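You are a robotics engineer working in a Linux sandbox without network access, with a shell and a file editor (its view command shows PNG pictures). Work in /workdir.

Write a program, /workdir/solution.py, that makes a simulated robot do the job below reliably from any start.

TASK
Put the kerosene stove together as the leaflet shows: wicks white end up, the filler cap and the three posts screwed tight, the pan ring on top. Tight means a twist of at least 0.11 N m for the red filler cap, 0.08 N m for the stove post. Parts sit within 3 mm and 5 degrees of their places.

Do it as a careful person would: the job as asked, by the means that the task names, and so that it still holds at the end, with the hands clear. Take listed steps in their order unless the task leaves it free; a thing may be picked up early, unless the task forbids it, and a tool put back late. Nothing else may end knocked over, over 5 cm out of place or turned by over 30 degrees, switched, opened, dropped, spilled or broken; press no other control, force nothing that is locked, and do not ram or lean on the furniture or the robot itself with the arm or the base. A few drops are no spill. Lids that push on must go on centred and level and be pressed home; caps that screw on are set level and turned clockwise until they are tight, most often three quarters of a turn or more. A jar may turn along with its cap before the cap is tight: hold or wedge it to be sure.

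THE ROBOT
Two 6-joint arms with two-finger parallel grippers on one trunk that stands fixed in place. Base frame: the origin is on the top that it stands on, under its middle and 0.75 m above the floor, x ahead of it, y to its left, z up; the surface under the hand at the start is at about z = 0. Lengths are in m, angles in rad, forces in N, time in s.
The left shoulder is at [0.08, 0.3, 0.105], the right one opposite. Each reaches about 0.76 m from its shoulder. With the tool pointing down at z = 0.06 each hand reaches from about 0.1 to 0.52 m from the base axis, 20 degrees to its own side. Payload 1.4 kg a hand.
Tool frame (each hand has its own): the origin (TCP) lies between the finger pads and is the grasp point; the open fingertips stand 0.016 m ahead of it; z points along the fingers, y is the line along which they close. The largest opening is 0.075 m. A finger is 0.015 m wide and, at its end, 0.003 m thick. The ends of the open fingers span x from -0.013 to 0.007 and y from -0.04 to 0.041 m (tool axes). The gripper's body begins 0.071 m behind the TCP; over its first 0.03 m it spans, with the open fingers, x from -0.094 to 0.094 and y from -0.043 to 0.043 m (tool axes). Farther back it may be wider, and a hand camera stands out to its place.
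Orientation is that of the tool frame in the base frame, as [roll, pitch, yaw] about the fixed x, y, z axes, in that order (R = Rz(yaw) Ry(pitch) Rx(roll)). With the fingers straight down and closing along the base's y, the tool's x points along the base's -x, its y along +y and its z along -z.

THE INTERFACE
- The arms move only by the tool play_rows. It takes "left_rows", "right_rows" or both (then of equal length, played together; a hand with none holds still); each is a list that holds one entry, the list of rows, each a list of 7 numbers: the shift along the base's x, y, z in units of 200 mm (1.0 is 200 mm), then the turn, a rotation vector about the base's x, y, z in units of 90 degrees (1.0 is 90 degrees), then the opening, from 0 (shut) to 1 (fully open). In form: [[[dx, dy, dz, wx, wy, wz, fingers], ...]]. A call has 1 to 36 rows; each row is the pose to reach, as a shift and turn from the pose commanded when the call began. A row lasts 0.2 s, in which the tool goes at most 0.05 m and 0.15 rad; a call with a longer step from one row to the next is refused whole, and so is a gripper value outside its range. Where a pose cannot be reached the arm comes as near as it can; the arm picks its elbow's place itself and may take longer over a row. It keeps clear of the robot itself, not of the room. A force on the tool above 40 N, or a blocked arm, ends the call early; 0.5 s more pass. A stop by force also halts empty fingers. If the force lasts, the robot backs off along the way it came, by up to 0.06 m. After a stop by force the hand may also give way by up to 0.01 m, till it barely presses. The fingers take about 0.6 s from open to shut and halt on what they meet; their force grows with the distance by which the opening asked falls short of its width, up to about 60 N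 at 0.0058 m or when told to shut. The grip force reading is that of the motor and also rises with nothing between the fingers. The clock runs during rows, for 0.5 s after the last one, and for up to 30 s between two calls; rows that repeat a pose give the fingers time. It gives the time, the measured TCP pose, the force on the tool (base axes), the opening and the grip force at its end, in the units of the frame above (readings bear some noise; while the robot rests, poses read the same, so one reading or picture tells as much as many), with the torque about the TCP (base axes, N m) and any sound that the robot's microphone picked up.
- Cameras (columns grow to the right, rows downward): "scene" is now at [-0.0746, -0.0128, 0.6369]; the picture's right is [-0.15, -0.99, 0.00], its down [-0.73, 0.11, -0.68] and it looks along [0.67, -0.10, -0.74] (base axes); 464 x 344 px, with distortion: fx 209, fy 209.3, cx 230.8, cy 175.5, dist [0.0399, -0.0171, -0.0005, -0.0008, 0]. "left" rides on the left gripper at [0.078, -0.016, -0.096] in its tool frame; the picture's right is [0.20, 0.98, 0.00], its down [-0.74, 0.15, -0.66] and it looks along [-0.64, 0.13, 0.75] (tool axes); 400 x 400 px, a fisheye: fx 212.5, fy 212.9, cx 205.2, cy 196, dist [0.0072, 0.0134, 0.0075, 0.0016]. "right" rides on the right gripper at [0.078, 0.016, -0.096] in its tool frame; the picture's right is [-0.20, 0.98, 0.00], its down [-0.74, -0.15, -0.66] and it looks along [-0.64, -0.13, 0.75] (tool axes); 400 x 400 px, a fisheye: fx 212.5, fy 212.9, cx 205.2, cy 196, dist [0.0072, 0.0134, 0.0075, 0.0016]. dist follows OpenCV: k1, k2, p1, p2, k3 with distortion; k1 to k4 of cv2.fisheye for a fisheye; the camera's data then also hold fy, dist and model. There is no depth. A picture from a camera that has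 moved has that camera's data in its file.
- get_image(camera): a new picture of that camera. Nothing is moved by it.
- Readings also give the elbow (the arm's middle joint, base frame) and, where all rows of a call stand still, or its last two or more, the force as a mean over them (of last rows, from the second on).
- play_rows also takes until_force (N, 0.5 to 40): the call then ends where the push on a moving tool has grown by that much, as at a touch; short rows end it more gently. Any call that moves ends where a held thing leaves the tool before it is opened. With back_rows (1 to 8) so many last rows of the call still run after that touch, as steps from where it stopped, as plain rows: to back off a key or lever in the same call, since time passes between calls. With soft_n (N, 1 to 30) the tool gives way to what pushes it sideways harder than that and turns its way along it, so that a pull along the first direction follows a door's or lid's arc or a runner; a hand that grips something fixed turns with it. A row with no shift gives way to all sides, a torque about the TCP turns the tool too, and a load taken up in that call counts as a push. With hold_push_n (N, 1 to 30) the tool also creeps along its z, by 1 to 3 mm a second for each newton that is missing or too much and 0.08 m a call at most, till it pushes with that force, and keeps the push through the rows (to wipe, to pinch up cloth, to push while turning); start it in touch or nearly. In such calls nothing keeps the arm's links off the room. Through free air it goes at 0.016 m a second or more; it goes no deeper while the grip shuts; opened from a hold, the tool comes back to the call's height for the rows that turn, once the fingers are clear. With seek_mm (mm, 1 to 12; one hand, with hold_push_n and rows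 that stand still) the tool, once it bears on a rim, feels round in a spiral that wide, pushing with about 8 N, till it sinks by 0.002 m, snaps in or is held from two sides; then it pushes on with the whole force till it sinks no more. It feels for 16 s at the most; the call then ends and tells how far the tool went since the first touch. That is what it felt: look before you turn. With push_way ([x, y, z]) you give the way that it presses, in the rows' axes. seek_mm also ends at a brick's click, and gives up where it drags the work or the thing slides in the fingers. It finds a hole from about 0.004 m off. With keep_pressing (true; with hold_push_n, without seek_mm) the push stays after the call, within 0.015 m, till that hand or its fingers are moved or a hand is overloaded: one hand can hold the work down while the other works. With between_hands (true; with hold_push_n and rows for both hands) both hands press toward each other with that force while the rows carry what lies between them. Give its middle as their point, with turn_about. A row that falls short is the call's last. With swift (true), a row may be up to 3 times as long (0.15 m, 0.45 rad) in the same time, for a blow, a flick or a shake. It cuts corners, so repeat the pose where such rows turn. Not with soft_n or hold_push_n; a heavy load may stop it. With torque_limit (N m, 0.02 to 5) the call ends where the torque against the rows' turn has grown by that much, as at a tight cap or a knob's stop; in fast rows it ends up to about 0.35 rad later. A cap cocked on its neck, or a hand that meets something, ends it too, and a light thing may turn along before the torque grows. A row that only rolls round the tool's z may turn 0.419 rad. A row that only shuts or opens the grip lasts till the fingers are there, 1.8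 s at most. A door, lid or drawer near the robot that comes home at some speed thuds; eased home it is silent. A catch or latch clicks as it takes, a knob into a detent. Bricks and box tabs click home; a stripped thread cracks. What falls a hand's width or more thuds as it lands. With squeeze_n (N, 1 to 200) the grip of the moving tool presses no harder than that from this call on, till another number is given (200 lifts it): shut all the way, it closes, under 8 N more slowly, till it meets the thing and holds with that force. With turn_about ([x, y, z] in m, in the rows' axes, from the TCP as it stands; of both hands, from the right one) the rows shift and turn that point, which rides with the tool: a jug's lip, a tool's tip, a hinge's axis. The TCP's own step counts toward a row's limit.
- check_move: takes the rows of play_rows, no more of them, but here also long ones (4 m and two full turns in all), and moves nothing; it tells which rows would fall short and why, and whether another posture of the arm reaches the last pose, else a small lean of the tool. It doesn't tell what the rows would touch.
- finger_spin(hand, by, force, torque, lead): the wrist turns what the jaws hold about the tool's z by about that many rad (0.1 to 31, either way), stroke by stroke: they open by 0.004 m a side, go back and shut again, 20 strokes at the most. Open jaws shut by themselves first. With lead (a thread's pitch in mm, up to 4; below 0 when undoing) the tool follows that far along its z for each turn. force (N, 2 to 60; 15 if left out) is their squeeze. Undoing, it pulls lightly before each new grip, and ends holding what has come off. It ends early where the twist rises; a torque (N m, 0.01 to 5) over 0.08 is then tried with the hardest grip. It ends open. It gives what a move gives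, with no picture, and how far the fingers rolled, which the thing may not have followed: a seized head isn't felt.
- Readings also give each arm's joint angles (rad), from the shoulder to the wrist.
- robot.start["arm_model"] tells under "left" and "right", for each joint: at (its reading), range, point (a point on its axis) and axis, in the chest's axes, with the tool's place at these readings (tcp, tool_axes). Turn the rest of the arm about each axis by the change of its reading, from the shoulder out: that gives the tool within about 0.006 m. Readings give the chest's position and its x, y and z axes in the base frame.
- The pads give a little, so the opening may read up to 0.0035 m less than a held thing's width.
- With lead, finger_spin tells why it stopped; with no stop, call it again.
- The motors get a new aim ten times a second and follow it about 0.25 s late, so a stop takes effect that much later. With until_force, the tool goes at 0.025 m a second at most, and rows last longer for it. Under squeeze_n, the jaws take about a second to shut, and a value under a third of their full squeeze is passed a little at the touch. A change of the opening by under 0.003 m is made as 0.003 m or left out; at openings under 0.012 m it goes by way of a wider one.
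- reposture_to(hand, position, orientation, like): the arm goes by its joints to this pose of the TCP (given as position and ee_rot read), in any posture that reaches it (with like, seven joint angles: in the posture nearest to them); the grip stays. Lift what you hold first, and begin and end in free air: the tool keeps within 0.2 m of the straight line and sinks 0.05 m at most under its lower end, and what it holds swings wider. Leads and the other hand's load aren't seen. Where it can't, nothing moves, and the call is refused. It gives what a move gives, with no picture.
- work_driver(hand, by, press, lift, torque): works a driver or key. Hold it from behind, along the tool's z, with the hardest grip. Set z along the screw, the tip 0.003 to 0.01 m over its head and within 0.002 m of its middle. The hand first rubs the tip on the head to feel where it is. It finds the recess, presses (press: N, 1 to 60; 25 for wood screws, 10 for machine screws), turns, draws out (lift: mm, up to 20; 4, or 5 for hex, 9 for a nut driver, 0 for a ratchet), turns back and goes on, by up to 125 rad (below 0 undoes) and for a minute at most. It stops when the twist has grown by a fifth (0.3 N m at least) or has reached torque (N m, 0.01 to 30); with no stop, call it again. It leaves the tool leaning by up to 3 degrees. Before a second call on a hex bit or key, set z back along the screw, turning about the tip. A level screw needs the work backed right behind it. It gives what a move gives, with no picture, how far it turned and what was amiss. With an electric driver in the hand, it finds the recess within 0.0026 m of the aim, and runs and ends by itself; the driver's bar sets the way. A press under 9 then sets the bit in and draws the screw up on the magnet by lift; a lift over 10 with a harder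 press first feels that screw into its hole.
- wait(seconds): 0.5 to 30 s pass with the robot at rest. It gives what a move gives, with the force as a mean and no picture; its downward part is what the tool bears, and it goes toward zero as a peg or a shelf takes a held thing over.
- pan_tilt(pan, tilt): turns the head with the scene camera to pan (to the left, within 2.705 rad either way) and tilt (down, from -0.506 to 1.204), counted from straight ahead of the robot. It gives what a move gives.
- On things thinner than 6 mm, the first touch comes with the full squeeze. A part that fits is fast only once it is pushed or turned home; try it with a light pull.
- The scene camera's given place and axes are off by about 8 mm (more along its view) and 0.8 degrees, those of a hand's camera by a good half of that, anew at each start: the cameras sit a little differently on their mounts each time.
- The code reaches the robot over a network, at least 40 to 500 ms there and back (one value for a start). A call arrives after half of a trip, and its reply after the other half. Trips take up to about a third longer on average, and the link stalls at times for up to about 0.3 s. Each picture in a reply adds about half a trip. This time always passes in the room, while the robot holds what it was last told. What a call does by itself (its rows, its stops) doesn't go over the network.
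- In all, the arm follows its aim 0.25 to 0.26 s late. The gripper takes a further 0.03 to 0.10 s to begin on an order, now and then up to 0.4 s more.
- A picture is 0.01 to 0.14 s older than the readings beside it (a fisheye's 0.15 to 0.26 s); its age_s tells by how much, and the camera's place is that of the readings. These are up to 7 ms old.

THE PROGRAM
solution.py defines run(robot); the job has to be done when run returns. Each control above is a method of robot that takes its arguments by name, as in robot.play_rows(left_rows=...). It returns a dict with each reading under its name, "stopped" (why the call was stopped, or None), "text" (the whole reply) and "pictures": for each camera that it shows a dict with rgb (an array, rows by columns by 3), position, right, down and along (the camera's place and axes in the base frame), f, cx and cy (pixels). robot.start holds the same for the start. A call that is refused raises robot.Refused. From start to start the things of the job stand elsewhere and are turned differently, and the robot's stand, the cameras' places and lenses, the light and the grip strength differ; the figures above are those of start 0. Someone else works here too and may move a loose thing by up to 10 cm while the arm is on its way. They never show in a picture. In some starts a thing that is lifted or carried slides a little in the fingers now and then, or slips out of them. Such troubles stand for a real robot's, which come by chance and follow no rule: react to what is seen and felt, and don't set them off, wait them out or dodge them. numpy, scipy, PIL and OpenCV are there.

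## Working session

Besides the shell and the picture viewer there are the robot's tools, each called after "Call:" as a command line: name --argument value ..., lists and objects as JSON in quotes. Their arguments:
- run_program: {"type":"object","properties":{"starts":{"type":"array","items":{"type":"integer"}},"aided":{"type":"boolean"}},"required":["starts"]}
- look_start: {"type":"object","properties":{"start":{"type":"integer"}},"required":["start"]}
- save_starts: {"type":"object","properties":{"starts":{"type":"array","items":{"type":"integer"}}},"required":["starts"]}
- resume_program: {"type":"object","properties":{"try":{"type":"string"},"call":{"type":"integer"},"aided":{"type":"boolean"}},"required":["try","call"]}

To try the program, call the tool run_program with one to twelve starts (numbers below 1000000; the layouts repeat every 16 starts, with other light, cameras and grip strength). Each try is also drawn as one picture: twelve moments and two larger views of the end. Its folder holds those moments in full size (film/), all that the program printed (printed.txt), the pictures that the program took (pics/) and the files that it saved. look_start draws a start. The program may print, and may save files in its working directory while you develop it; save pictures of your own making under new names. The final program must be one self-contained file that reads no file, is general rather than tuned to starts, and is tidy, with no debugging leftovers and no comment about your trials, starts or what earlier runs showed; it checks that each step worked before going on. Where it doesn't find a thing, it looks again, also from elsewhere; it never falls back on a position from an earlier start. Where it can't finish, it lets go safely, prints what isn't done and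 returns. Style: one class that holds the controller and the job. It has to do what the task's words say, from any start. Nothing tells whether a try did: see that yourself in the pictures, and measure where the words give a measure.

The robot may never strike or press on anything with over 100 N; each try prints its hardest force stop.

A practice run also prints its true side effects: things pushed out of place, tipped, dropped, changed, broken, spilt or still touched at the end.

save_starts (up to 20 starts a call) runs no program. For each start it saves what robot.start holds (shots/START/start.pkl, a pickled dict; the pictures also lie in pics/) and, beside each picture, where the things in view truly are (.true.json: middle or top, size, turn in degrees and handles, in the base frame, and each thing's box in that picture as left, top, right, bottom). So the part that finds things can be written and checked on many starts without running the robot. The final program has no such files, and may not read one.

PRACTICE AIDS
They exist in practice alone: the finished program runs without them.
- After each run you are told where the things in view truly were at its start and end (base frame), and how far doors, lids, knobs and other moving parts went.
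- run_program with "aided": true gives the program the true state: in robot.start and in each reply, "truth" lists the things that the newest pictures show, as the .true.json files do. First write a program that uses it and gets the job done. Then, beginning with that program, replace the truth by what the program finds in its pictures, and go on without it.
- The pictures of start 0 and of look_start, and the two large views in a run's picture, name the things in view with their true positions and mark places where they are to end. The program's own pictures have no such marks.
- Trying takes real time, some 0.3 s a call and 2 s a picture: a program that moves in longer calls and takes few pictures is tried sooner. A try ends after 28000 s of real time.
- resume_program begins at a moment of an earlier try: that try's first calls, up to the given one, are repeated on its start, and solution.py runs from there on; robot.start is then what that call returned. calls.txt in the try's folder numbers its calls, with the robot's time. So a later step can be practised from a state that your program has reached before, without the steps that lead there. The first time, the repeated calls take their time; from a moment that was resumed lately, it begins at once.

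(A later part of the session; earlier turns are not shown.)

```bash
cd /workdir && cat src/c_fit.py src/d_arm.py
```

```text
# Matching outlines to pictures

def outline(body, view, spacing):
    """Points and directions along the edges that a body could show to a camera."""
    eye = within(body.pose, spot(view.pose))
    points, ways = [np.zeros((0, 3))], [np.zeros((0, 3))]

    def steps(length, middle, least):
        n = int(np.clip(length * view.focal[0] / np.linalg.norm(eye - middle) / spacing, least, 90))
        return (np.arange(n) + 0.5) / n

    def line(a, b):
        share = steps(np.linalg.norm(b - a), (a + b) / 2, 1)
        points.append(a + np.outer(share, b - a))
        ways.append(np.tile(unit(b - a), (len(share), 1)))

    for d in body.shape.drums:
        for key, z, r in (("b", d.z0, d.r0), ("t", d.z1, d.r1), ("j", d.z0, d.bore0), ("i", d.z1, d.bore1)):
            if key in d.edges:
                angle = 2 * np.pi * steps(2 * np.pi * r, [d.x, d.y, z], 8)
                points.append(polar(r, angle, z) + [d.x, d.y, 0])
                ways.append(polar(1, angle + np.pi / 2))
        reach = np.hypot(eye[0] - d.x, eye[1] - d.y)
        if "s" in d.edges and reach > 1.1 * d.r0:
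            for side in (-1, 1):
                angle = np.arctan2(eye[1] - d.y, eye[0] - d.x) + side * np.arccos(d.r0 / reach)
                line(polar(d.r0, angle, d.z0) + [d.x, d.y, 0], polar(d.r1, angle, d.z1) + [d.x, d.y, 0])
    for a, b in body.shape.lines:
        line(a, b)
    return placed(body.pose, np.vstack(points)), np.vstack(ways) @ body.pose[:3, :3].T


def hidden(points, eye, bodies):
    """Which points lie behind one of the bodies, seen from the eye."""
    out = np.zeros(len(points), bool)
    for body in bodies:
        x, y, z0, z1, outer, bore = body.shape.solids[:, :, None]
        start, slack = within(body.pose, points), 0.0004 - body.halo
        way = within(body.pose, eye) - start
        rise = np.where(np.abs(way[:, 2]) < 1e-6, 1e-6, way[:, 2])
        a, b = (z0 + slack - start[:, 2]) / rise, (z1 - slack - start[:, 2]) / rise
        first, last = np.maximum(np.minimum(a, b), 0), np.minimum(np.maximum(a, b), 1)
        px, py = start[:, 0] - x, start[:, 1] - y
        nearest = np.clip(-(px * way[:, 0] + py * way[:, 1]) / (way[:, 0] ** 2 + way[:, 1] ** 2 + 1e-12), first, last)
        radius = [np.hypot(px + t * way[:, 0], py + t * way[:, 1]) for t in (nearest, first, last)]
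        out |= ((first < last) & (radius[0] < outer - slack) & (np.maximum(*radius[1:]) > bore + slack)).any(0)
    return out


def shown(body, view, world, spacing=4.0):
    """The part of a body's outline that no body hides."""
    points, ways = outline(body, view, spacing)
    keep = ~hidden(points, spot(view.pose), [body] + [other for other in world if other is not body])
    return points[keep], ways[keep]


def across(view, points, ways):
    pixels = project(view, points)
    along = unit(project(view, points + 1e-4 * ways) - pixels)
    return pixels, np.stack([-along[..., 1], along[..., 0]], -1)


def agreement(view, points, ways, changes, blur):
    """How well an outline lies on the picture's edges after each of the given changes of pose."""
    field = cv2.GaussianBlur(view.grain, (0, 0), blur) * view.free[..., None]
    total = np.zeros(len(changes))
    for i in range(0, len(changes) if len(points) else 0, 1000):
        part = changes[i:i + 1000]
        pixels, n = across(view, placed(part, points), ways @ part[:, :3, :3].transpose(0, 2, 1))
        seen = sample(field, pixels)
        total[i:i + 1000] = (seen[..., 0] * (n[..., 0] ** 2 - n[..., 1] ** 2) + 2 * seen[..., 1] * n[..., 0] * n[..., 1]).sum(1)
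    return total


def wick_probes(body, view, world):
    """Unhidden points on and around a wick, and which of them lie on its brass tube."""
    toward = unit(within(body.pose, spot(view.pose)) * [1, 1, 0])
    z, aside = [values.ravel() for values in np.meshgrid(np.arange(-0.002, 0.059, 0.004), [-0.007, -0.0025, 0.0025, 0.007])]
    inside = np.abs(aside) < body.shape.radius
    points = placed(body.pose, np.outer(z, UP) + np.outer(aside, np.cross(UP, toward)) + np.outer(0.004 * inside, toward))
    keep = ~hidden(points, spot(view.pose), [other for other in world if other is not body])
    return points[keep], (inside & (z > 0) & (z < 0.052))[keep]


def support(body, poses, views, world, blur=1.0, spacing=4.0):
    """How well the views agree with a body in each of the trial poses: by its outline, and a wick by its colour too."""
    changes = poses @ inverse(body.pose)
    total = sum(agreement(view, *shown(body, view, world, spacing), changes, blur) for view in views)
    for view in views if body.kind == "wick" else ():
        points, brass = wick_probes(body, view, world)
        total += sample((view.brass - 0.5) * view.free, project(view, placed(changes, points))) @ np.where(brass, 2.0, -1.0)
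    return total


def best_pose(body, poses, views, world, blur=1.0, spacing=4.0):
    return poses[support(body, poses, views, world, blur, spacing).argmax()]


def shared_edges(view, earlier):
    """For each pixel, how much of its edge an earlier picture of the same camera has too."""
    return np.clip((view.grain * earlier.grain).sum(2) / ((view.grain ** 2).sum(2) + 0.02), 0, 1)[..., None]


def best_camera(view, poses, bodies, world, blur=1.0, spacing=6.0):
    """That of the camera's trial poses from which the bodies agree best with its picture."""
    points, ways = map(np.vstack, zip(*[shown(body, view, world, spacing) for body in bodies]))
    return poses[agreement(view, points, ways, view.pose @ inverse(poses), blur).argmax()]


def nearest_edges(view, pixels, normals, reach):
    """How far along its normal each outline point is from an edge in the picture, and that edge's strength."""
    steps = np.arange(-reach - 1, reach + 1.01, 0.25)
    side = np.c_[normals[:, 1], -normals[:, 0]]
    spots = pixels[:, None] + normals[:, None] * steps[:, None]
    profile = sum(sample(view.smooth, spots + k * side[:, None], cv2.INTER_CUBIC) for k in (-1.2, 0, 1.2)) / 3
    slope = np.linalg.norm(profile[:, 4:] - profile[:, :-4], axis=2)
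    steps = steps[3:-3]
    peak = (slope[:, 1:-1] >= slope[:, :-2]) & (slope[:, 1:-1] > slope[:, 2:])
    best = (np.sqrt(slope[:, 1:-1]) * peak * np.exp(-(steps / reach) ** 2)).argmax(1)
    row = np.arange(len(pixels))
    a, b, c = slope[row, best], slope[row, best + 1], slope[row, best + 2]
    offset = steps[best] + 0.125 * np.clip((a - c) / np.minimum(a - 2 * b + c, -1e-6), -1, 1)
    return offset, b * peak[row, best]


def spread(shift=0.0, lean=0.0, rise=None, yaw=None):
    """The covariance of a move."""
    return np.diag([shift, shift, shift if rise is None else rise, lean, lean, lean if yaw is None else yaw]) ** 2 + 1e-12 * AXES


def fit(views, bodies, spreads, world, reaches, believed=None):
    """Moves cameras and bodies together, each within its spread, until the outlines lie on the pictures' edges.

    Each body may also look a little thicker or thinner than it is. Each thing is left with the covariance of its
    pose (doubt) and the counts of its visible and matched outline points.
    """
    things = views + bodies
    stiffness = block_diag(*[block_diag(np.linalg.inv(covariance), 0.0003 ** -2) for covariance in spreads])
    total = np.zeros((len(things), 7))
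    if believed is not None:
        total[-1, :6] = move_between(believed, bodies[-1].pose)
    for reach in reaches:
        slopes, gaps, weights = [np.zeros((0, len(things), 7))], [[]], [[]]
        for v, view in enumerate(views):
            for b, body in enumerate(bodies, len(views)):
                points, ways = shown(body, view, world)
                keep = in_sight(view, points)
                points = points[keep]
                outward = unit(within(body.pose, points) * [1, 1, 0]) @ body.pose[:3, :3].T * (body.kind != "tank")
                points = points + total[b, 6] * outward
                pixels, normals = across(view, points, ways[keep])
                gap, strength = nearest_edges(view, pixels, normals, reach)
                pull = np.stack([((project(view, points + 1e-5 * e) - pixels) * normals).sum(1) for e in np.eye(3)], 1) / 1e-5
                slope = np.zeros((len(points), len(things), 7))
                slope[:, v, :6] = -np.c_[pull, np.cross(points - spot(view.pose), pull)]
                slope[:, b] = np.c_[pull, np.cross(points - spot(body.pose), pull), (pull * outward).sum(1)]
                slopes.append(slope)
                gaps.append(gap)
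                weights.append(np.clip((strength - 3) / 10, 0, 1))
        slopes, gaps, weights = np.vstack(slopes).reshape(-1, total.size), np.concatenate(gaps), np.concatenate(weights)
        step = np.zeros(total.size)
        for k in range(6):
            trust = weights / (1 + ((gaps - slopes @ step) / (reach * (0.6 if k < 2 else 0.3))) ** 2) / 0.8 ** 2
            normal = (slopes.T * trust) @ slopes + stiffness
            step = np.linalg.solve(normal, (slopes.T * trust) @ gaps - stiffness @ total.ravel())
        total += step.reshape(-1, 7)
        for thing, move in zip(things, step.reshape(-1, 7)):
            thing.pose = moved(thing.pose, move[:6])
    good = (np.abs(gaps - slopes @ step) < 0.8) & (weights > 0.2)
    doubt = np.linalg.inv(normal)
    for i, thing in enumerate(things):
        own = slice(7 * i, 7 * i + 6)
        mine = slopes[:, own].any(1)
        thing.doubt, thing.visible, thing.matched = doubt[own, own], mine.sum(), good[mine].sum()


def track(body, views, world, covariance):
    """Finds a body near its believed pose: tries many poses, closer and closer, then fits the best of them."""
    believed, root, best = body.pose, np.linalg.cholesky(covariance), np.zeros(6)
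    spacing = np.clip(60 * np.sqrt(body.shape.radius * body.shape.height) + 2, 3, 7)
    scatter = np.random.default_rng(0).normal(size=(4, 4000, 6)) * np.linspace(0, 1, 4000)[:, None] ** 0.3
    for steps, scale, blur in zip(scatter, (2.5, 1.2, 0.5, 0.2), (1.8, 1.3, 1.0, 0.8)):
        trials = best + scale * steps
        poses = moved(believed, trials @ root.T)
        choice = (support(body, poses, views, world, blur, spacing) - 1.5 * np.log1p((trials ** 2).sum(1) / 3)).argmax()
        best, body.pose = trials[choice], poses[choice]
    fit(views, [body], [spread()] * len(views) + [covariance * max(1, best @ best / 6)], world, (2.5, 2, 1.5, 1.5), believed)


# The arms. Joint angles are always as read; true_chain() tells where they really put the arm.

FULL_GAP = 0.075
FRICTION = np.array([0.007, 0.020, 0.016, 0.015, 0.016, 0.017])
STICTION = np.array([0.010, 0.016, 0.016, 0.013, 0.008, 0.007])
KICK_SCATTER = np.array([0.004, 0.002, 0.002, 0.0015, 0.001, 0.001])
# An arm's errors: the joints' offsets, their sag for each metre of lever, the camera's seat and the base's seat.
USUAL_ERRORS = np.array([[0] * 6, [0, 0.03, 0, 0.15, 0.1, 0], [0] * 6, [0] * 6])
ERROR_SPREAD = np.array([[0.04, 0.06, 0.08, 0.08, 0.05, 0.05], [0, 0.05, 0.05, 0.1, 0.1, 0],
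                         [0.004] * 3 + [0.009] * 3, [0.02, 0.02, 0.01, 0.008, 0.008, 0]])
# A finger's cross-sections in the tool frame: z, x of the front and back edges, y of the inner and outer faces.
FINGER = np.array([[0.016, 0.004, -0.007, 0, 0.003], [0.008, 0.004, -0.014, 0, 0.004], [0, 0.004, -0.022, 0, 0.0055],
                   [-0.011, 0.004, -0.033, 0, 0.008], [-0.022, 0.004, -0.045, 0.001, 0.012],
                   [-0.035, 0.004, -0.06, 0.002, 0.018], [-0.048, 0.004, -0.07, 0.003, 0.025],
                   [-0.06, 0.004, -0.075, 0.004, 0.028]])
# The rest of the left hand as balls (x, y, z, radius); the right one is its mirror image.
PALM = np.array([[x, y, -0.076, 0.018] for x in (-0.01, -0.04, -0.068) for y in (-0.03, 0, 0.03)]
                + [[-0.045, 0, z, 0.033] for z in (-0.105, -0.135, -0.17)]
                + [[x, -0.01, -0.122, 0.013] for x in (0, 0.025, 0.05)] + [[0.083, -0.016, -0.11, 0.021]])
WRIST = np.array([[-0.045, 0, -0.17]])
TRUNK = np.array([[0.005, 0, 0.06], [-0.09, 0, 0.3]])


def read_pose(reply, hand):
    return make_pose(reply[hand + "_position"], Rotation.from_euler("xyz", reply[hand + "_ee_rot"]).as_matrix())


def make_arm(start, hand):
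    model = {key: np.array(value, float) for key, value in start["arm_model"][hand].items()}
    chest = make_pose(start["chest position"], np.array(start["chest axes"]).T)
    used = np.linalg.norm(model["axis"], axis=1) > 0.5
    arm = Data(hand=hand, side=1 if hand == "left" else -1, used=used, rest=model["at"][used], limits=model["range"][used].T,
               pivots=placed(chest, model["point"][used]), axes=unit(model["axis"][used]) @ chest[:3, :3].T,
               tool=chest @ make_pose(model["tcp"], Rotation.from_matrix(model["tool_axes"].T).as_matrix()),
               mount=inverse(read_pose(start, hand)) @ camera_pose(start["pictures"][hand]),
               errors=USUAL_ERRORS, sightings=[], bias=np.eye(4), caution=0.0, adrift=False, droop=np.zeros(6),
               stiction=np.array([STICTION] * 2), gap=start[hand + "_finger_gap"], held=None, grip=None)
    screws = np.zeros((6, 4, 4))
    screws[:, :3, :3] = np.cross(np.eye(3), arm.axes[:, None])
    screws[:, :3, 3] = np.cross(arm.pivots, arm.axes)
    arm.screws = screws
    arm.q = arm.aim = joints_for(arm, read_pose(start, hand), arm.rest, as_read=True)[0]
    arm.opening = arm.ordered = min(arm.gap, FULL_GAP)
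    return arm


def chain(arm, q):
    """The tool's pose, the joints' pivots and the joints' axes for any stack of joint angles."""
    angle = (q - arm.rest)[..., None, None]
    steps = np.eye(4) + np.sin(angle) * arm.screws + (1 - np.cos(angle)) * (arm.screws @ arm.screws)
    for j in range(1, 6):
        steps[..., j, :, :] = steps[..., j - 1, :, :] @ steps[..., j, :, :]
    rots = steps[..., :3, :3]
    return steps[..., 5, :, :] @ arm.tool, (rots @ arm.pivots[..., None])[..., 0] + spot(steps), (rots @ arm.axes[..., None])[..., 0]


def true_chain(arm, q):
    pose, pivots, axes = chain(arm, q)
    weight = 0.4 * spot(pose) + 0.6 * pivots[..., 5, :]
    pose, pivots, axes = chain(arm, q + arm.errors[0] - arm.errors[1] * np.cross(axes, weight[..., None, :] - pivots)[..., 2])
    base = arm.bias @ moved(make_pose(arm.pivots[0]), arm.errors[3]) @ make_pose(-arm.pivots[0])
    return base @ pose, placed(base, pivots), axes @ base[:3, :3].T


def tool_pose(arm, q=None):
    return true_chain(arm, arm.q if q is None else q)[0]


def eye_pose(arm, q=None):
    return tool_pose(arm, q) @ moved(arm.mount, arm.errors[2])


def jacobian(point, pivots, axes):
    return np.swapaxes(np.concatenate([np.cross(axes, point[..., None, :] - pivots), axes], -1), -1, -2)


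def leeway(arm, q):
    """How far joint angles stay from their limits, and from bringing the wrist over the base, where the arm flips."""
    wrist = placed(chain(arm, q)[0], WRIST)[..., 0, :] - arm.pivots[0]
    ahead = (wrist * polar(1, q[..., 0] * arm.axes[0, 2])).sum(-1)
    return np.minimum(np.minimum(q - arm.limits[0], arm.limits[1] - q).min(-1), 4 * (ahead - 0.07))


def joints_for(arm, poses, seed=None, as_read=False):
    """The joint angles for a stack of tool poses, and their leeway (negative: out of reach)."""
    q = np.broadcast_to(arm.rest if seed is None else seed, poses.shape[:-2] + (6,)).copy()
    if seed is None:
        wrist = placed(poses, WRIST)[..., 0, :] - arm.pivots[0]
        q[..., 0] = np.arctan2(wrist[..., 1], wrist[..., 0]) * arm.axes[0, 2]
    for _ in range(25):
        now, pivots, axes = (chain if as_read else true_chain)(arm, q)
        miss, slope = move_between(now, poses), jacobian(spot(now), pivots, axes)
        if np.abs(miss).max() < 1e-5:
            break
        back = np.swapaxes(slope, -1, -2)
        step = (back @ np.linalg.solve(slope @ back + 1e-4 * AXES, miss[..., None]))[..., 0]
        q += step / np.maximum(1, np.abs(step).max(-1, keepdims=True) / 0.4)
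    return q, np.where(np.abs(miss).max(-1) < 5e-4, leeway(arm, q), -1.0)


def effort(arm, path):
    """The size of each step along a path of joint angles; 2 is the most that one row may take."""
    steps = move_between(chain(arm, path[:-1])[0], chain(arm, path[1:])[0])
    return np.maximum(np.linalg.norm(steps[:, :3], axis=1) / 0.025, np.linalg.norm(steps[:, 3:], axis=1) / 0.075)


def finger_points(gap, side):
    """Balls (x, y, z, radius) that stand for one finger, in the tool frame."""
    return np.array([[x, side * (gap / 2 + (inner + outer) / 2), z, (outer - inner) / 2]
                     for z, front, back, inner, outer in FINGER for half in [min(outer - inner, front - back) / 2]
                     for x in np.linspace(front - half, back + half, int(2 + (front - back) / 0.018))])


def hand_balls(arm, gap):
    return np.vstack([finger_points(gap, -1), finger_points(gap, 1), PALM * [1, arm.side, 1, 1]])


def arm_balls(arm, q, local, thickness=0.05):
    """The middles and radii of the given balls that ride on the tool, and of balls along the forearm and wrist."""
    pose, pivots, _ = true_chain(arm, q)
    forearm = [pivots[..., 2, :] + share * (pivots[..., 3, :] - pivots[..., 2, :]) for share in (0, 0.33, 0.67, 1)]
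    links = np.stack(forearm + [pivots[..., 4, :]], -2)
    return np.concatenate([placed(pose, local[:, :3]), links], -2), np.r_[local[:, 3], [thickness] * 5]


def self_room(arm, q):
    """How far the hand and its camera are from where the robot stops them for fear of its upper arm or its trunk."""
    pose, pivots, _ = chain(arm, q)
    points, gaps = placed(pose, np.array([[0.083, -0.016 * arm.side, -0.11], [-0.045, 0, -0.064]])), []
    for foot, top, radii in ((pivots[..., 1:2, :], pivots[..., 2:3, :], [0.065, 0.128]), (*TRUNK, [0.05, 0.09])):
        share = np.clip(((points - foot) * (top - foot)).sum(-1) / ((top - foot) ** 2).sum(-1), 0, 1)
        gaps.append(np.linalg.norm(points - foot - share[..., None] * (top - foot), axis=-1) - radii)
    return np.minimum(*gaps).min(-1)


def hand_pieces(arm):
    """The corners of convex pieces that enclose the hand, in the base frame."""
    pose, margin = tool_pose(arm), 0.002
    for side in (-1, 1):
        corners = np.array([[[x, side * (arm.gap / 2 + y), z + margin] for x in (front + margin, back - margin)
                             for y in (inner - margin, outer + margin)] for z, front, back, inner, outer in FINGER])
        for a, b in zip(corners, corners[1:]):
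            yield placed(pose, np.vstack([a, b]))
    ball = unit(grid(*[(axis, 1, 1) for axis in AXES[:3]])[:, :3])
    for middle, radius in zip(*arm_balls(arm, arm.q, PALM[:-4] * [1, arm.side, 1, 1])):
        yield middle + 1.25 * radius * ball
```

```bash
cd /workdir && cat src/e_find.py src/f_parts.py
```

```text
# Finding things

BOARD_LEVEL = 0.009
RACK_LEVEL = 0.027
CERTAIN = 0.4
SYMMETRY = {"post": 60 * DEG, "ring": 120 * DEG}


def board_grid(step):
    """Places on the work top within reach of the arms."""
    return grid((AXES[0], 0.27, step), (AXES[1], 0.52, step))[:, :3] + [0.37, 0, 0]


def find_tank(view, yaw=0.0, span=np.pi):
    """The tank as the scene camera shows it: a green ring round a burner that isn't green."""
    red, green, blue = cv2.GaussianBlur(view.rgb, (0, 0), 1).transpose(2, 0, 1)
    paint = np.clip((green - 1.05 * red) / (green + 10) * 5, 0, 1) * (green > 0.85 * blue)
    places = board_grid(0.006) + BOARD_LEVEL * UP
    ring = np.linspace(0, 2 * np.pi, 24, endpoint=False)
    top, burner, beside = [sample(paint, project(view, places[:, None] + polar(r, ring, z))).mean(1)
                           for r, z in ((0.102, 0.058), (0.045, 0.1), (0.15, 0.03))]
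    score = top - burner - beside
    if score.max() < 0.2:
        return None
    tank = make_body("tank", yawed(yaw, places[score.argmax()]))
    tank.pose = best_pose(tank, moved(tank.pose, grid((AXES[0], 0.016, 0.002), (AXES[1], 0.016, 0.002))), [view], [], 0.7, 2)
    tank.pose = best_yaw(tank, [view], span, 2)
    fit([view], [tank], [spread(), spread(0.005, rise=0.005, yaw=0.05)], [], (2, 1.5, 1.5))
    tank.pose[2, 3] = BOARD_LEVEL
    return tank


def best_yaw(body, views, span, spacing):
    trials = [make_body(body.kind, body.pose @ yawed(angle)) for angle in np.arange(-span, span, 2 * DEG)]
    scores = [sum(agreement(view, *shown(trial, view, [], spacing), np.eye(4)[None], 0.7)[0] for view in views) for trial in trials]
    return trials[np.argmax(scores)].pose


def register(view, marks, world, span):
    """Corrects a camera's pose, which may be off by the given angle, by the tank and other marks; tells whether it could."""
    right, down = np.pad(view.pose[:3, :2].T, ((0, 0), (3, 0)))
    moves = grid((right, span, 0.5 * DEG), (down, span, 0.5 * DEG), (AXES[2], 0.1 * span, 0.01))
    spreads = [spread(0.2 * span, 0.5 * span)] + [spread()] * len(marks)
    view.pose = best_camera(view, moved(view.pose, moves), marks, world, 1.2)
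    fit([view], marks, spreads, world, (5, 4, 3, 3, 2))
    round_tank = marks[0].pose @ yawed(np.arange(-2 * span, 2 * span, 0.5 * DEG)) @ inverse(marks[0].pose)
    view.pose = best_camera(view, round_tank @ view.pose, marks, world, 0.8, 3)
    fit([view], marks, spreads, world, (3, 2, 2, 1.5, 1.5))
    return view.matched > max(45, 0.5 * view.visible)


def scan(kind, views, world, places):
    """For each place, how well the views agree with an upright part there."""
    score = np.zeros(len(places))
    tiles = np.round(places[:, :2] / 0.08) @ [1, 100]
    for tile in np.unique(tiles):
        mine = tiles == tile
        body = make_body(kind, make_pose(places[mine].mean(0)))
        count = 20
        for view in views:
            points, ways = shown(body, view, world, 5 + 70 * body.shape.radius)
            visible = in_sight(view, points).sum()
            if visible > 0.3 * len(points):
                score[mine] += agreement(view, points, ways, make_pose(places[mine] - spot(body.pose)), 1.5)
                count += visible
        score[mine] /= count ** 0.75
    return score


def scan_wicks(views, world, places):
    """For each place, how clearly the views show an upright wick there: a brass tube with an end that isn't brass."""
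    total, count = np.zeros(len(places)), 0.12 * len(views)
    for view in views:
        low, high, tip = [sample(view.brass, project(view, places + z * UP)) for z in (0.032, 0.044, 0.058)]
        seen = in_sight(view, places + 0.04 * UP) & ~hidden(places + 0.04 * UP, spot(view.pose), world)
        total += seen * np.minimum(low, high) * (1 - tip)
        count += seen
    return total / count


def certainty(body, views, world):
    """How clearly the views show a part where it is believed to be; from CERTAIN on, it is there."""
    if body.kind == "wick":
        seen, counts = np.zeros(2), np.ones(2)
        for view in views:
            points, brass = wick_probes(body, view, world)
            weights = np.array([brass, ~brass]) * in_sight(view, points) * 0.15 ** 2 / ((points - spot(view.pose)) ** 2).sum(1)
            seen, counts = seen + weights @ sample(view.brass, project(view, points)), counts + weights.sum(1)
        return (seen / counts) @ [1.5, -1.5]
    visible = sum(in_sight(view, shown(body, view, world)[0]).sum() for view in views)
    return support(body, body.pose[None], views, world, 0.7)[0] / (visible + 10)


def refine(body, views, world, span):
    """Corrects the place of an upright part, which may be off by the given distance."""
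    trials = moved(body.pose, grid((AXES[0], span, 0.001), (AXES[1], span, 0.001)))
    body.pose = best_pose(body, trials, views, world, 0.8, 3)
    if body.kind in SYMMETRY:
        body.pose = best_yaw(body, views, SYMMETRY[body.kind] / 2, 3)
    fit(views, [body], [spread(0.001 * (len(views) > 1)) for _ in views] + [spread(0.003, rise=0, yaw=0.03)], world, (3, 2, 1.5))


def find_parts(kind, count, views, world):
    """Up to so many parts of a kind that stand on the board, or in the rack."""
    size, racked = SHAPES[kind].radius, kind == "wick"
    places = board_grid(0.0025 if racked else 0.004) + (BOARD_LEVEL + RACK_LEVEL * racked) * UP
    places = places[distance_to([body for body in world if body.kind != "rack"], places + 0.01 * UP) > min(0.8 * size + 0.004, 0.05)]
    score = scan_wicks(views, world, places) if racked else scan(kind, views, world, places)
    found = []
    for _ in range(count + 3):
        body = make_body(kind, make_pose(places[score.argmax()]))
        score[np.linalg.norm(places - spot(body.pose), axis=1) < size + 0.018] = -1
        others = world + found + [make_body("rack", raised(body.pose, -RACK_LEVEL))] * racked
        refine(body, [Data(**vars(view)) for view in views], others, 0.004)
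        if certainty(body, views, others) > 0.85 * CERTAIN:
            found.append(body)
        if len(found) == count:
            break
    return found


def calibrate(arm):
    """Finds an arm's errors from its sightings, the joint angles at which its camera's pose is known."""
    q, poses, doubts = map(np.array, zip(*arm.sightings))
    scales = np.linalg.inv(np.linalg.cholesky(doubts + spread(0.0006, 0.002)))

    def misfit(x):
        arm.errors = USUAL_ERRORS + x.reshape(4, 6) * ERROR_SPREAD
        return np.r_[x, (scales @ move_between(eye_pose(arm, q), poses)[..., None]).ravel()]

    misfit(least_squares(misfit, np.zeros(24), loss="soft_l1", f_scale=2, ftol=1e-4).x)


# Where the hands look from at first: degrees aside of the tank, then the rest of StoveBuilder.posture's arguments.
LOOKOUTS = [(0, 0.27, 0.25, 27, 0, 0), (-14, 0.34, 0.27, 35, 30, 0), (0, 0.37, 0.21, 22, 0, -30),
            (14, 0.40, 0.26, 33, -25, 25), (38, 0.36, 0.22, 25, -35, 0), (45, 0.22, 0.20, 15, -20, 0)]
# Where they look from for a missing thing: degrees outward of straight ahead, reach, height and pitch.
SEARCH_POSTS = [(aside, *rest) for aside in (-55, -30, -5, 20) for rest in ((0.19, 0.19, 12), (0.26, 0.25, 27), (0.35, 0.22, 24))]
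# The point between the fingertips that holds things, in the tool frame.
PINCH = np.array([-0.003, 0, 0.008])
# The twist that cap and posts are given, in N m: well over what the task asks for.
TIGHT = 0.18


def way_of_holding(name, height, width, opening, pitches, levels, play, wall=0.0, turns=(0, 0), squeeze=35,
                   levers=(0.01, 0.003), hover=0.011):
    """How a part is held and put in its place.

    It is pinched at a height, on its axis or on its wall. The levels are those of its foot above the board: where it
    is brought to, where it meets its guide, where the hand stops lowering it and where it is seated. It hovers over its
    guide while it is lined up, and the levers tell how much a lean and a turn count against its play. The turns are
    those of its thread, and those that the fingers may lose on the way.
    """
    over, entry, rest, seat = levels
    return Data(name=name, height=height, width=width, opening=opening, release=(width + opening) / 2, play=play, wall=wall,
                pitches=np.array(pitches) * DEG, over=over, entry=entry, rest=rest, seat=seat, squeeze=squeeze, levers=levers,
                hover=hover, thread=turns[0] * 2 * np.pi, slippage=turns[1] * 2 * np.pi)


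HOLDS = {
    "cap": way_of_holding("filler cap", 0.013, 0.029, 0.048, (20, 26, 32), (0.1, 0.072, 0.066, 0.06), 0.0008, turns=(3, 1)),
    "wick": way_of_holding("wick", 0.046, 0.009, 0.027, (20, 25, 30), (0.128, 0.1, 0.08, 0.06), 0.0006),
    "narrow": way_of_holding("narrow sleeve", 0.074, 0.055, 0.073, (22, 28, 34), (0.145, 0.109, 0.1, 0.1), 0.0012),
    "wide": way_of_holding("wide sleeve", 0.076, 0.0028, 0.022, (34, 39, 45), (0.2, 0.107, 0.1, 0.1), 0.0012, wall=0.048,
                           levers=(0.025, 0.003), hover=0.013),
    "spreader": way_of_holding("flame spreader", 0.021, 0.0145, 0.032, (22, 28, 34), (0.215, 0.185, 0.178, 0.178), 0.001),
    "post": way_of_holding("post", 0.124, 0.015, 0.040, (28, 35, 42, 50), (0.105, 0.0765, 0.069, 0.0636), 0.0007, turns=(4, 0.4)),
    "shield": way_of_holding("heat shield", 0.086, 0.003, 0.022, (42, 46, 50), (0.228, 0.107, 0.1, 0.1), 0.0012, wall=0.0605,
                             levers=(0.03, 0.003), hover=0.013),
    "ring": way_of_holding("pan ring", 0.014, 0.004, 0.024, (34, 40, 46, 52), (0.243, 0.2156, 0.2036, 0.2036), 0.0007, squeeze=60,
                           levers=(0.037, 0.066), hover=0.018),
}
# The leaflet's steps: each part and its place on the tank.
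STEPS = ([("cap", NECK)] + [("wick", WICK_HOLES[i]) for i in (5, 0, 4, 1, 3, 2)]
         + [(kind, np.zeros(3)) for kind in ("narrow", "wide", "spreader")]
         + [("post", stud) for stud in STUDS] + [(kind, np.zeros(3)) for kind in ("shield", "ring")])
```

```bash
cd /workdir && cat src/g_move.py src/h_look.py
```

```text
class StoveBuilder:
    """Drives both arms and does the job. Steps raise RuntimeError when they can't go on."""

    def __init__(self, robot):
        self.robot = robot
        self.reply = robot.start
        self.arms = [make_arm(robot.start, hand) for hand in ("left", "right")]
        self.chance = np.random.default_rng(0)
        self.tank = None
        self.loose = []
        self.fitted = []

    # Moving the arms

    def other(self, arm):
        return self.arms[arm is self.arms[0]]

    def read(self, reply):
        self.reply = reply
        for arm in self.arms:
            rough = np.array(reply[arm.hand + "_joint angles"])[arm.used]
            arm.q = joints_for(arm, read_pose(reply, arm.hand), rough, as_read=True)[0]
            arm.gap = reply[arm.hand + "_finger_gap"]

    def grips(self, arm, body):
        return 0.55 * HOLDS[body.kind].width < arm.gap < HOLDS[body.kind].width + 0.005

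    def play(self, arm, aims, **options):
        """Sets the fingers, then sends joint aims as rows and takes over the readings; tells whether all rows ran."""
        aims = np.clip(aims, arm.limits[0] + 0.012, arm.limits[1] - 0.012)
        aims, arm.ordered = np.vstack([arm.aim] * (1 + (arm.opening != arm.ordered)) + [aims]), arm.opening
        splits = (effort(arm, aims) / (5.6 if options.get("swift") else 1.9)).astype(int)
        aims = np.vstack([np.linspace(a, b, n + 2)[1:] for a, b, n in zip(aims, aims[1:], splits)])
        for i in range(0, len(aims), 36):
            moves = move_between(chain(arm, arm.aim)[0], chain(arm, aims[i:i + 36])[0]) / np.repeat([0.2, np.pi / 2], 3)
            rows = np.c_[moves, np.full(len(moves), arm.opening / FULL_GAP)]
            reply = self.robot.play_rows(**{arm.hand + "_rows": [rows.tolist()]}, **options)
            self.read(reply)
            if arm.held and arm.ordered == 0 and not self.grips(arm, arm.held):
                name, arm.held, arm.aim = HOLDS[arm.held.kind].name, None, arm.q if reply["stopped"] else aims[i:i + 36][-1]
                raise RuntimeError(f"the {name} slipped out of the {arm.hand} hand")
            if any("out of reach" in key for key in reply):
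                arm.aim, arm.adrift, arm.caution = arm.q, True, min(arm.caution + 0.008, 0.016)
                self.regain(arm)
                return False
            if reply["stopped"]:
                arm.aim, arm.adrift = arm.q, False
                return False
            arm.aim = aims[i:i + 36][-1]
        return True

    def regain(self, arm):
        """After a row has fallen short, makes the pose as read the commanded one again, if the robot allows it here."""
        try:
            reply = self.robot.reposture_to(hand=arm.hand, position=self.reply[arm.hand + "_position"],
                                            orientation=self.reply[arm.hand + "_ee_rot"], like=self.reply[arm.hand + "_joint angles"])
        except self.robot.Refused:
            return
        arm.aim, arm.adrift = arm.q, False
        self.read(reply)

    def follow(self, arm, path, pace, free=True, **options):
        """Moves along a dense path of joint angles, easing in and out and leading each joint by its friction."""
        reached = np.r_[0, np.cumsum(effort(arm, path) + 1e-9)]
        rows = np.arange(int(reached[-1] / pace + 4.6)) + 0.5
        done = np.r_[0, np.cumsum(np.minimum(1, np.minimum(rows / 3, rows[::-1] / 4)))]
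        path = np.stack([np.interp(done / done[-1] * reached[-1], reached, angle) for angle in path.T], 1)
        speed = np.diff(path, axis=0)
        way = np.tanh(speed / (0.1 * np.abs(speed).max(1, keepdims=True) + 1e-9))
        aims = np.vstack([path[1:] + FRICTION * way, [path[-1] + FRICTION * way[-1]] * 2, path[-1]]) + arm.droop
        if not self.play(arm, np.vstack([(arm.aim + aims[0]) / 2, aims]), **options):
            return False
        slid = free & (np.abs(way[-2:].mean(0)) > 0.9) & (np.abs(path[-1] - path[0]) > 0.04)
        arm.droop += 0.4 * slid * np.clip(path[-1] - arm.q, -0.04, 0.04)
        return True

    def trace(self, arm, poses, pace, **options):
        path, margin = joints_for(arm, poses, arm.q)
        if margin[1:].min() < -0.03:
            raise RuntimeError(f"the {arm.hand} hand can't reach its goal")
        return self.follow(arm, path, pace, **options)

    def glide(self, arm, goal, pace=0.5, **options):
        """Moves the tool in a straight line."""
        now = tool_pose(arm)
        return self.trace(arm, moved(now, np.outer(np.linspace(0, 1, 12), move_between(now, goal))), pace, **options)

    def lift(self, arm, height):
        """Raises the tool straight up, as nearly as the joints allow."""
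        self.follow(arm, joints_for(arm, raised(tool_pose(arm), np.linspace(0, height, 8)), arm.q)[0], 0.6)

    def settle(self, arm, goal, point, tolerance, levers=(0.01, 0.003)):
        """Brings a point of the tool over its goal by short kicks that break single joints loose."""
        weight = np.r_[1, 1, 0.15, levers[0], levers]
        choices = np.array(list(np.ndindex((2,) * 6)))[1:]
        for kicks in range(10):
            now, pivots, axes = true_chain(arm, arm.q)
            miss = weight * move_between(now @ make_pose(point), goal @ make_pose(point))
            if np.linalg.norm(miss) < tolerance * (1 + 0.08 * kicks):
                return
            slopes = weight[:, None] * jacobian(placed(now, point), pivots, axes) * choices[:, None]
            back = slopes.transpose(0, 2, 1)
            steps = np.linalg.solve(back @ slopes + 0.015 ** 2 * AXES, back @ miss[:, None])[..., 0]
            left = miss - (slopes @ steps[..., None])[..., 0]
            risk = (left ** 2).sum(1) + ((slopes * (KICK_SCATTER + 0.3 * np.abs(steps[:, None]))) ** 2).sum((1, 2))
            step = np.clip(steps[risk.argmin()], -0.03, 0.03) * choices[risk.argmin()]
            way, before = np.sign(step), arm.q
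            side = ((way > 0) * 1, np.arange(6))
            kick = way * (FRICTION + arm.stiction[side]) + step + np.clip(step, -0.008, 0.008)
            if not self.play(arm, before + arm.droop + np.array([kick, step])):
                return
            short = np.clip(way * (step - (arm.q - before)), -0.005, 0.005)
            stuck = (way != 0) & (way * (arm.q - before) < 0.0007)
            arm.stiction[side] = np.clip(arm.stiction[side] + 0.7 * short + 0.002 * stuck, 0, STICTION + 0.015)

    def set_fingers(self, arm, opening, **options):
        arm.opening = min(opening, FULL_GAP)
        self.play(arm, arm.aim[None], **options)

    # Keeping clear

    def world(self):
        return [self.tank] + self.fitted + self.loose

    def balls(self, arm, gap):
        """Balls that stand for the hand and for what it holds, in the tool frame."""
        local = hand_balls(arm, gap)
        if arm.held:
            points = skin(arm.held.kind)
            local = np.vstack([local, np.c_[placed(arm.grip, points[:, :3]), points[:, 3]]])
        return local

    def room(self, arm, q, local, ignore=None):
        """For a stack of joint angles, the distance from the arm to the nearest thing."""
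        middles, radii = arm_balls(arm, q, local)
        points = middles.reshape(-1, 3)
        gaps = np.minimum(distance_to([body for body in self.world() if body is not ignore], points),
                          points[:, 2] - BOARD_LEVEL + 0.02 * (ignore is not None))
        return np.minimum((gaps.reshape(middles.shape[:-1]) - radii).min(-1), self_room(arm, q) + 0.002 - arm.caution)

    def elbow_room(self, arm, q, local, other_q):
        """The same, counting the other arm at its given joint angles too."""
        other = self.other(arm)
        middles, radii = arm_balls(arm, q, local, 0.07 + arm.caution)
        far_middles, far_radii = arm_balls(other, other_q, self.balls(other, other.gap)[::2], 0.07 + arm.caution)
        gaps = (cdist(middles.reshape(-1, 3), far_middles) - far_radii).min(1) - 0.02
        return np.minimum((gaps.reshape(middles.shape[:-1]) - radii).min(-1), self.room(arm, q, local))

    def travel(self, arm, goal):
        """Goes to a tool pose along a curve that is bent until it keeps clear of everything."""
        end, margin = joints_for(arm, goal)
        if margin < 0:
            raise RuntimeError(f"the {arm.hand} hand can't reach its goal")
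        local, other_q = self.balls(arm, max(arm.gap, arm.opening)), self.other(arm).q
        t = np.linspace(0, 1, 25)[:, None]
        line = arm.q + t * (end - arm.q)
        swell = np.c_[3 * t * (1 - t) ** 2, 3 * t ** 2 * (1 - t)]
        ends = self.elbow_room(arm, line[[0, -1]], local, other_q)
        rise = 0.04 * min(1, np.abs(end - arm.q).max())
        wanted = np.minimum(0.028, np.minimum(ends[0] + 2 * rise * t[:, 0], ends[1] + 2 * rise * (1 - t[:, 0])))
        bulges, width = np.zeros((1, 2, 6)), np.array([0.5, 0.5, 0.6, 0.5, 0.2, 0.2])
        for attempt in range(30):
            paths = line + swell @ bulges
            lack = np.maximum(wanted - self.elbow_room(arm, paths, local, other_q), 0)
            beyond = np.maximum(0.02 - leeway(arm, paths[:, 2:-2]), 0).sum(1)
            best = (1e4 * (lack ** 2).sum(1) + 100 * beyond + 0.2 * (bulges ** 2).sum((1, 2))).argmin()
            if lack[best].max() < 0.004 + 0.0004 * attempt and beyond[best] == 0:
                break
            bulges = bulges[best] + self.chance.normal(size=(30, 2, 6)) * width * np.linspace(0, 1, 30)[:, None, None]
        else:
            raise RuntimeError(f"the {arm.hand} hand finds no clear way")
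        if not self.follow(arm, paths[best], 1.5):
            raise RuntimeError(f"the {arm.hand} hand was stopped on its way")
        if arm.adrift:
            self.regain(arm)

    def bearing(self, arm, place):
        way = place - arm.pivots[0]
        return np.arctan2(way[..., 1], way[..., 0])

    def posture(self, arm, heading, reach, height, pitch, swing=0.0, roll=0.0):
        """A tool pose given round the arm's base; the last three angles are in degrees, mirrored for the right arm."""
        place = arm.pivots[0] * [1, 1, 0] + polar(reach, heading, height)
        return pointing(place, heading + arm.side * swing * DEG, pitch * DEG) @ yawed(arm.side * roll * DEG)

    def park(self, arm):
        goal = self.posture(arm, 0.0, 0.26, 0.25, 30, -25)
        if np.abs(move_between(tool_pose(arm), goal)).max() > 0.05:
            self.travel(arm, goal)

    def make_way(self, arm, pose, clearance=0.04):
        """Parks the other arm if it is near a pose that this one is about to take."""
        q, local = joints_for(arm, pose)[0], self.balls(arm, FULL_GAP)
        if self.elbow_room(arm, q, local, self.other(arm).q) < min(self.room(arm, q, local), clearance):
            self.park(self.other(arm))

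    # Looking

    def look(self, arm):
        """A picture from a hand's camera, with both hands masked."""
        view = make_view(self.robot.get_image(camera=arm.hand)["pictures"][arm.hand])
        view.pose, view.arm, view.q = eye_pose(arm), arm, arm.q
        for each in self.arms:
            for corners in hand_pieces(each):
                cover(view, corners)
        return view

    def learn_arms(self):
        """Finds the tank, then measures each arm's errors from pictures of it; returns those pictures."""
        self.tank = find_tank(make_view(self.robot.start["pictures"]["scene"]))
        for arm in self.arms:
            now = tool_pose(arm)
            self.glide(arm, pointing(spot(now) + 0.1 * UP, self.bearing(arm, spot(now)), 25 * DEG), 0.7)
        if self.tank is None:
            raise RuntimeError("the tank isn't in sight")
        views = []
        for arm in self.arms:
            arm.opening = FULL_GAP
            for aside, *posture in LOOKOUTS:
                heading = self.bearing(arm, spot(self.tank.pose)) + arm.side * aside * DEG
                self.travel(arm, self.posture(arm, heading, *posture))
                view = self.look(arm)
                views.append(view)
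                if register(view, [self.tank], [], (4 if arm.sightings else 9) * DEG):
                    arm.sightings.append((arm.q, view.pose, view.doubt))
                    calibrate(arm)
            if len(arm.sightings) < 4:
                raise RuntimeError(f"the {arm.hand} camera doesn't make out the tank")
        for view in views:
            view.pose = eye_pose(view.arm, view.q)
        return views

    def add_loose(self, bodies):
        self.loose += bodies
        self.loose += [make_body("rack", raised(body.pose, -RACK_LEVEL)) for body in bodies if body.kind == "wick"]

    def survey(self, views):
        for kind in ("ring", "shield", "wide", "narrow", "spreader", "post", "cap", "wick"):
            self.add_loose(find_parts(kind, sum(step[0] == kind for step in STEPS), views, self.world()))

    def look_round(self, place):
        """Yields more and more pictures of the board, first from where a place is seen best."""
        posts = [(arm, self.posture(arm, arm.side * aside * DEG, *rest)) for arm in self.arms for aside, *rest in SEARCH_POSTS]
        posts.sort(key=lambda post: np.linalg.norm((placed(post[1], np.array([-0.06, 0, 0.1])) - place)[:2]))
        views = []
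        for arm, pose in posts[:14]:
            if not arm.held and self.room(arm, joints_for(arm, pose)[0], hand_balls(arm, FULL_GAP)) > 0.02:
                arm.opening = FULL_GAP
                self.make_way(arm, pose)
                self.travel(arm, pose)
                views.append(self.look(arm))
                yield views

    def look_for(self, kind, place):
        """Searches the board for a part that isn't where it was; returns a list of what it found."""
        for views in self.look_round(place):
            found = find_parts(kind, 1, views, self.world()) if len(views) in (2, 4, 7, 11) else []
            if found:
                self.add_loose(found)
                return found
        return []

    def watch(self, arm, plan, other_q):
        """Brings a free hand's camera to where it sees a part's site from the side, across the other camera's view."""
        focus = placed(self.tank.pose, spot(plan.site) + HOLDS[plan.body.kind].entry * UP)
        turns, backs, ups, pitches = grid((AXES[0], 60, 15), (AXES[1], 0.045, 0.03), (AXES[2], 0.06, 0.03), (AXES[3], 15, 10))[:, :4].T
        headings = self.bearing(arm, focus) + turns * DEG
        poses = pointing(focus + polar(-0.12 - backs, headings, 0.08 + ups), headings, (35 + pitches) * DEG)
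        poses = np.concatenate([tool_pose(arm)[None], poses])
        q, margin = joints_for(arm, poses)
        eyes = eye_pose(arm, q)
        sight = focus - spot(eyes)
        local = (sight[:, None] @ poses[:, :3, :3])[:, 0]
        crossing = np.abs(np.cross(unit(sight * [1, 1, 0]), unit((focus - spot(eye_pose(self.other(arm), other_q[0]))) * [1, 1, 0]))[:, 2])
        score = (crossing - 6 * np.linalg.norm(sight, axis=1) + np.minimum(0.5 * unit(-sight)[:, 2], 0.3)
                 - 0.1 * np.maximum(np.abs(np.arctan2(-local[:, 0], local[:, 2]) / DEG - 16) - 9, 0)
                 - 0.1 * np.maximum(np.abs(np.arctan2(local[:, 1], local[:, 2]) / DEG) - 25, 0) - 10 * np.maximum(0.15 - margin, 0))
        score[0] += 0.3
        best = np.argsort(-score)[:150]
        local = self.balls(arm, FULL_GAP)
        score = score[best] - 100 * np.maximum(0.02 - np.min([self.elbow_room(arm, q[best], local, each) for each in other_q], 0), 0)
        round_focus = focus + polar(0.012, np.arange(8) * np.pi / 4, 0.003)
        score -= [2 * hidden(round_focus, eye, self.world()).mean() for eye in spot(eyes[best])]
        if best[score.argmax()] > 0:
            arm.opening = FULL_GAP
            self.make_way(arm, poses[best[score.argmax()]], 0.025)
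            self.travel(arm, poses[best[score.argmax()]])

    def see_stove(self, arm, span=1.5 * DEG):
        """A picture from a hand whose camera's pose is corrected by the stove's outline."""
        view = self.look(arm)
        world = self.world() + [make_body(each.held.kind, each.held.pose, 0.003) for each in self.arms if each.held]
        view.sure = register(view, [self.tank] + [body for body in self.fitted if body.kind == "post"], world, span)
        if not view.sure:
            view.pose = eye_pose(arm)
        return view

    def shift_stove(self, pose):
        """Takes the tank, with all that is fitted to it, to stand at a new place and yaw."""
        change = yawed(yaw_of(pose), np.r_[spot(pose)[:2], BOARD_LEVEL]) @ inverse(self.tank.pose)
        for body in [self.tank] + self.fitted:
            body.pose = change @ body.pose

    def follow_stove(self, views):
        """Takes up the stove's creep, as far as corrected pictures show it."""
        poses = [eye_pose(view.arm, view.q) @ inverse(view.pose) @ self.tank.pose for view in views if view.sure]
        self.shift_stove(moved(self.tank.pose, np.sum([move_between(self.tank.pose, pose) for pose in poses + [self.tank.pose]], 0) / (len(poses) + 0.5)))

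    def find_stove(self):
        """Finds the stove anew with the scene camera, from behind both hands."""
        for arm in self.arms:
            self.park(arm)
        views = [self.see_stove(arm) for arm in self.arms]
        if not any(view.sure for view in views):
            tank = find_tank(make_view(self.robot.get_image(camera="scene")["pictures"]["scene"]), yaw_of(self.tank.pose), 45 * DEG)
            if tank is None:
                raise RuntimeError("the tank isn't in sight")
            self.shift_stove(tank.pose)
            views = [self.see_stove(arm, 4 * DEG) for arm in self.arms]
        self.follow_stove(views)

    def grip_spread(self, arm):
        """The covariance of a held part's pose: it slides and swings between the fingers more easily than across them."""
        tool, hold = tool_pose(arm), HOLDS[arm.held.kind]
        lever = spot(arm.held.pose) - placed(tool, PINCH)
        shifts = np.pad(tool[:3, :3].T, ((0, 0), (0, 3))) * [[0.0018], [0.0012], [0.0018]]
        swings = np.c_[np.cross(tool[:3, :3].T, lever), tool[:3, :3].T] * [[0.006 + 0.2 * hold.wall], [0.02], [0.006 + 0.2 * hold.wall]]
        return shifts.T @ shifts + swings.T @ swings

    def find_held(self, arm, before, behind):
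        """Measures the hand and its part beside the stove, with both hands' cameras.

        The part's edges are those that its own hand's camera had before too, and that the other didn't have behind it.
        """
        body = arm.held
        body.pose = tool_pose(arm) @ arm.grip
        own, side = self.see_stove(arm), self.see_stove(self.other(arm))
        if not (own.sure or side.sure):
            raise RuntimeError("the stove isn't where it was")
        arm.bias = own.pose @ inverse(eye_pose(arm)) @ arm.bias
        own.grain = own.grain * (0.35 + 0.65 * shared_edges(own, before))
        side.grain = side.grain * (1 - 0.8 * shared_edges(side, behind))
        body.pose = tool_pose(arm) @ arm.grip
        track(body, [own, side], self.world(), self.grip_spread(arm))
        arm.grip = inverse(tool_pose(arm)) @ body.pose
        return own, side
```

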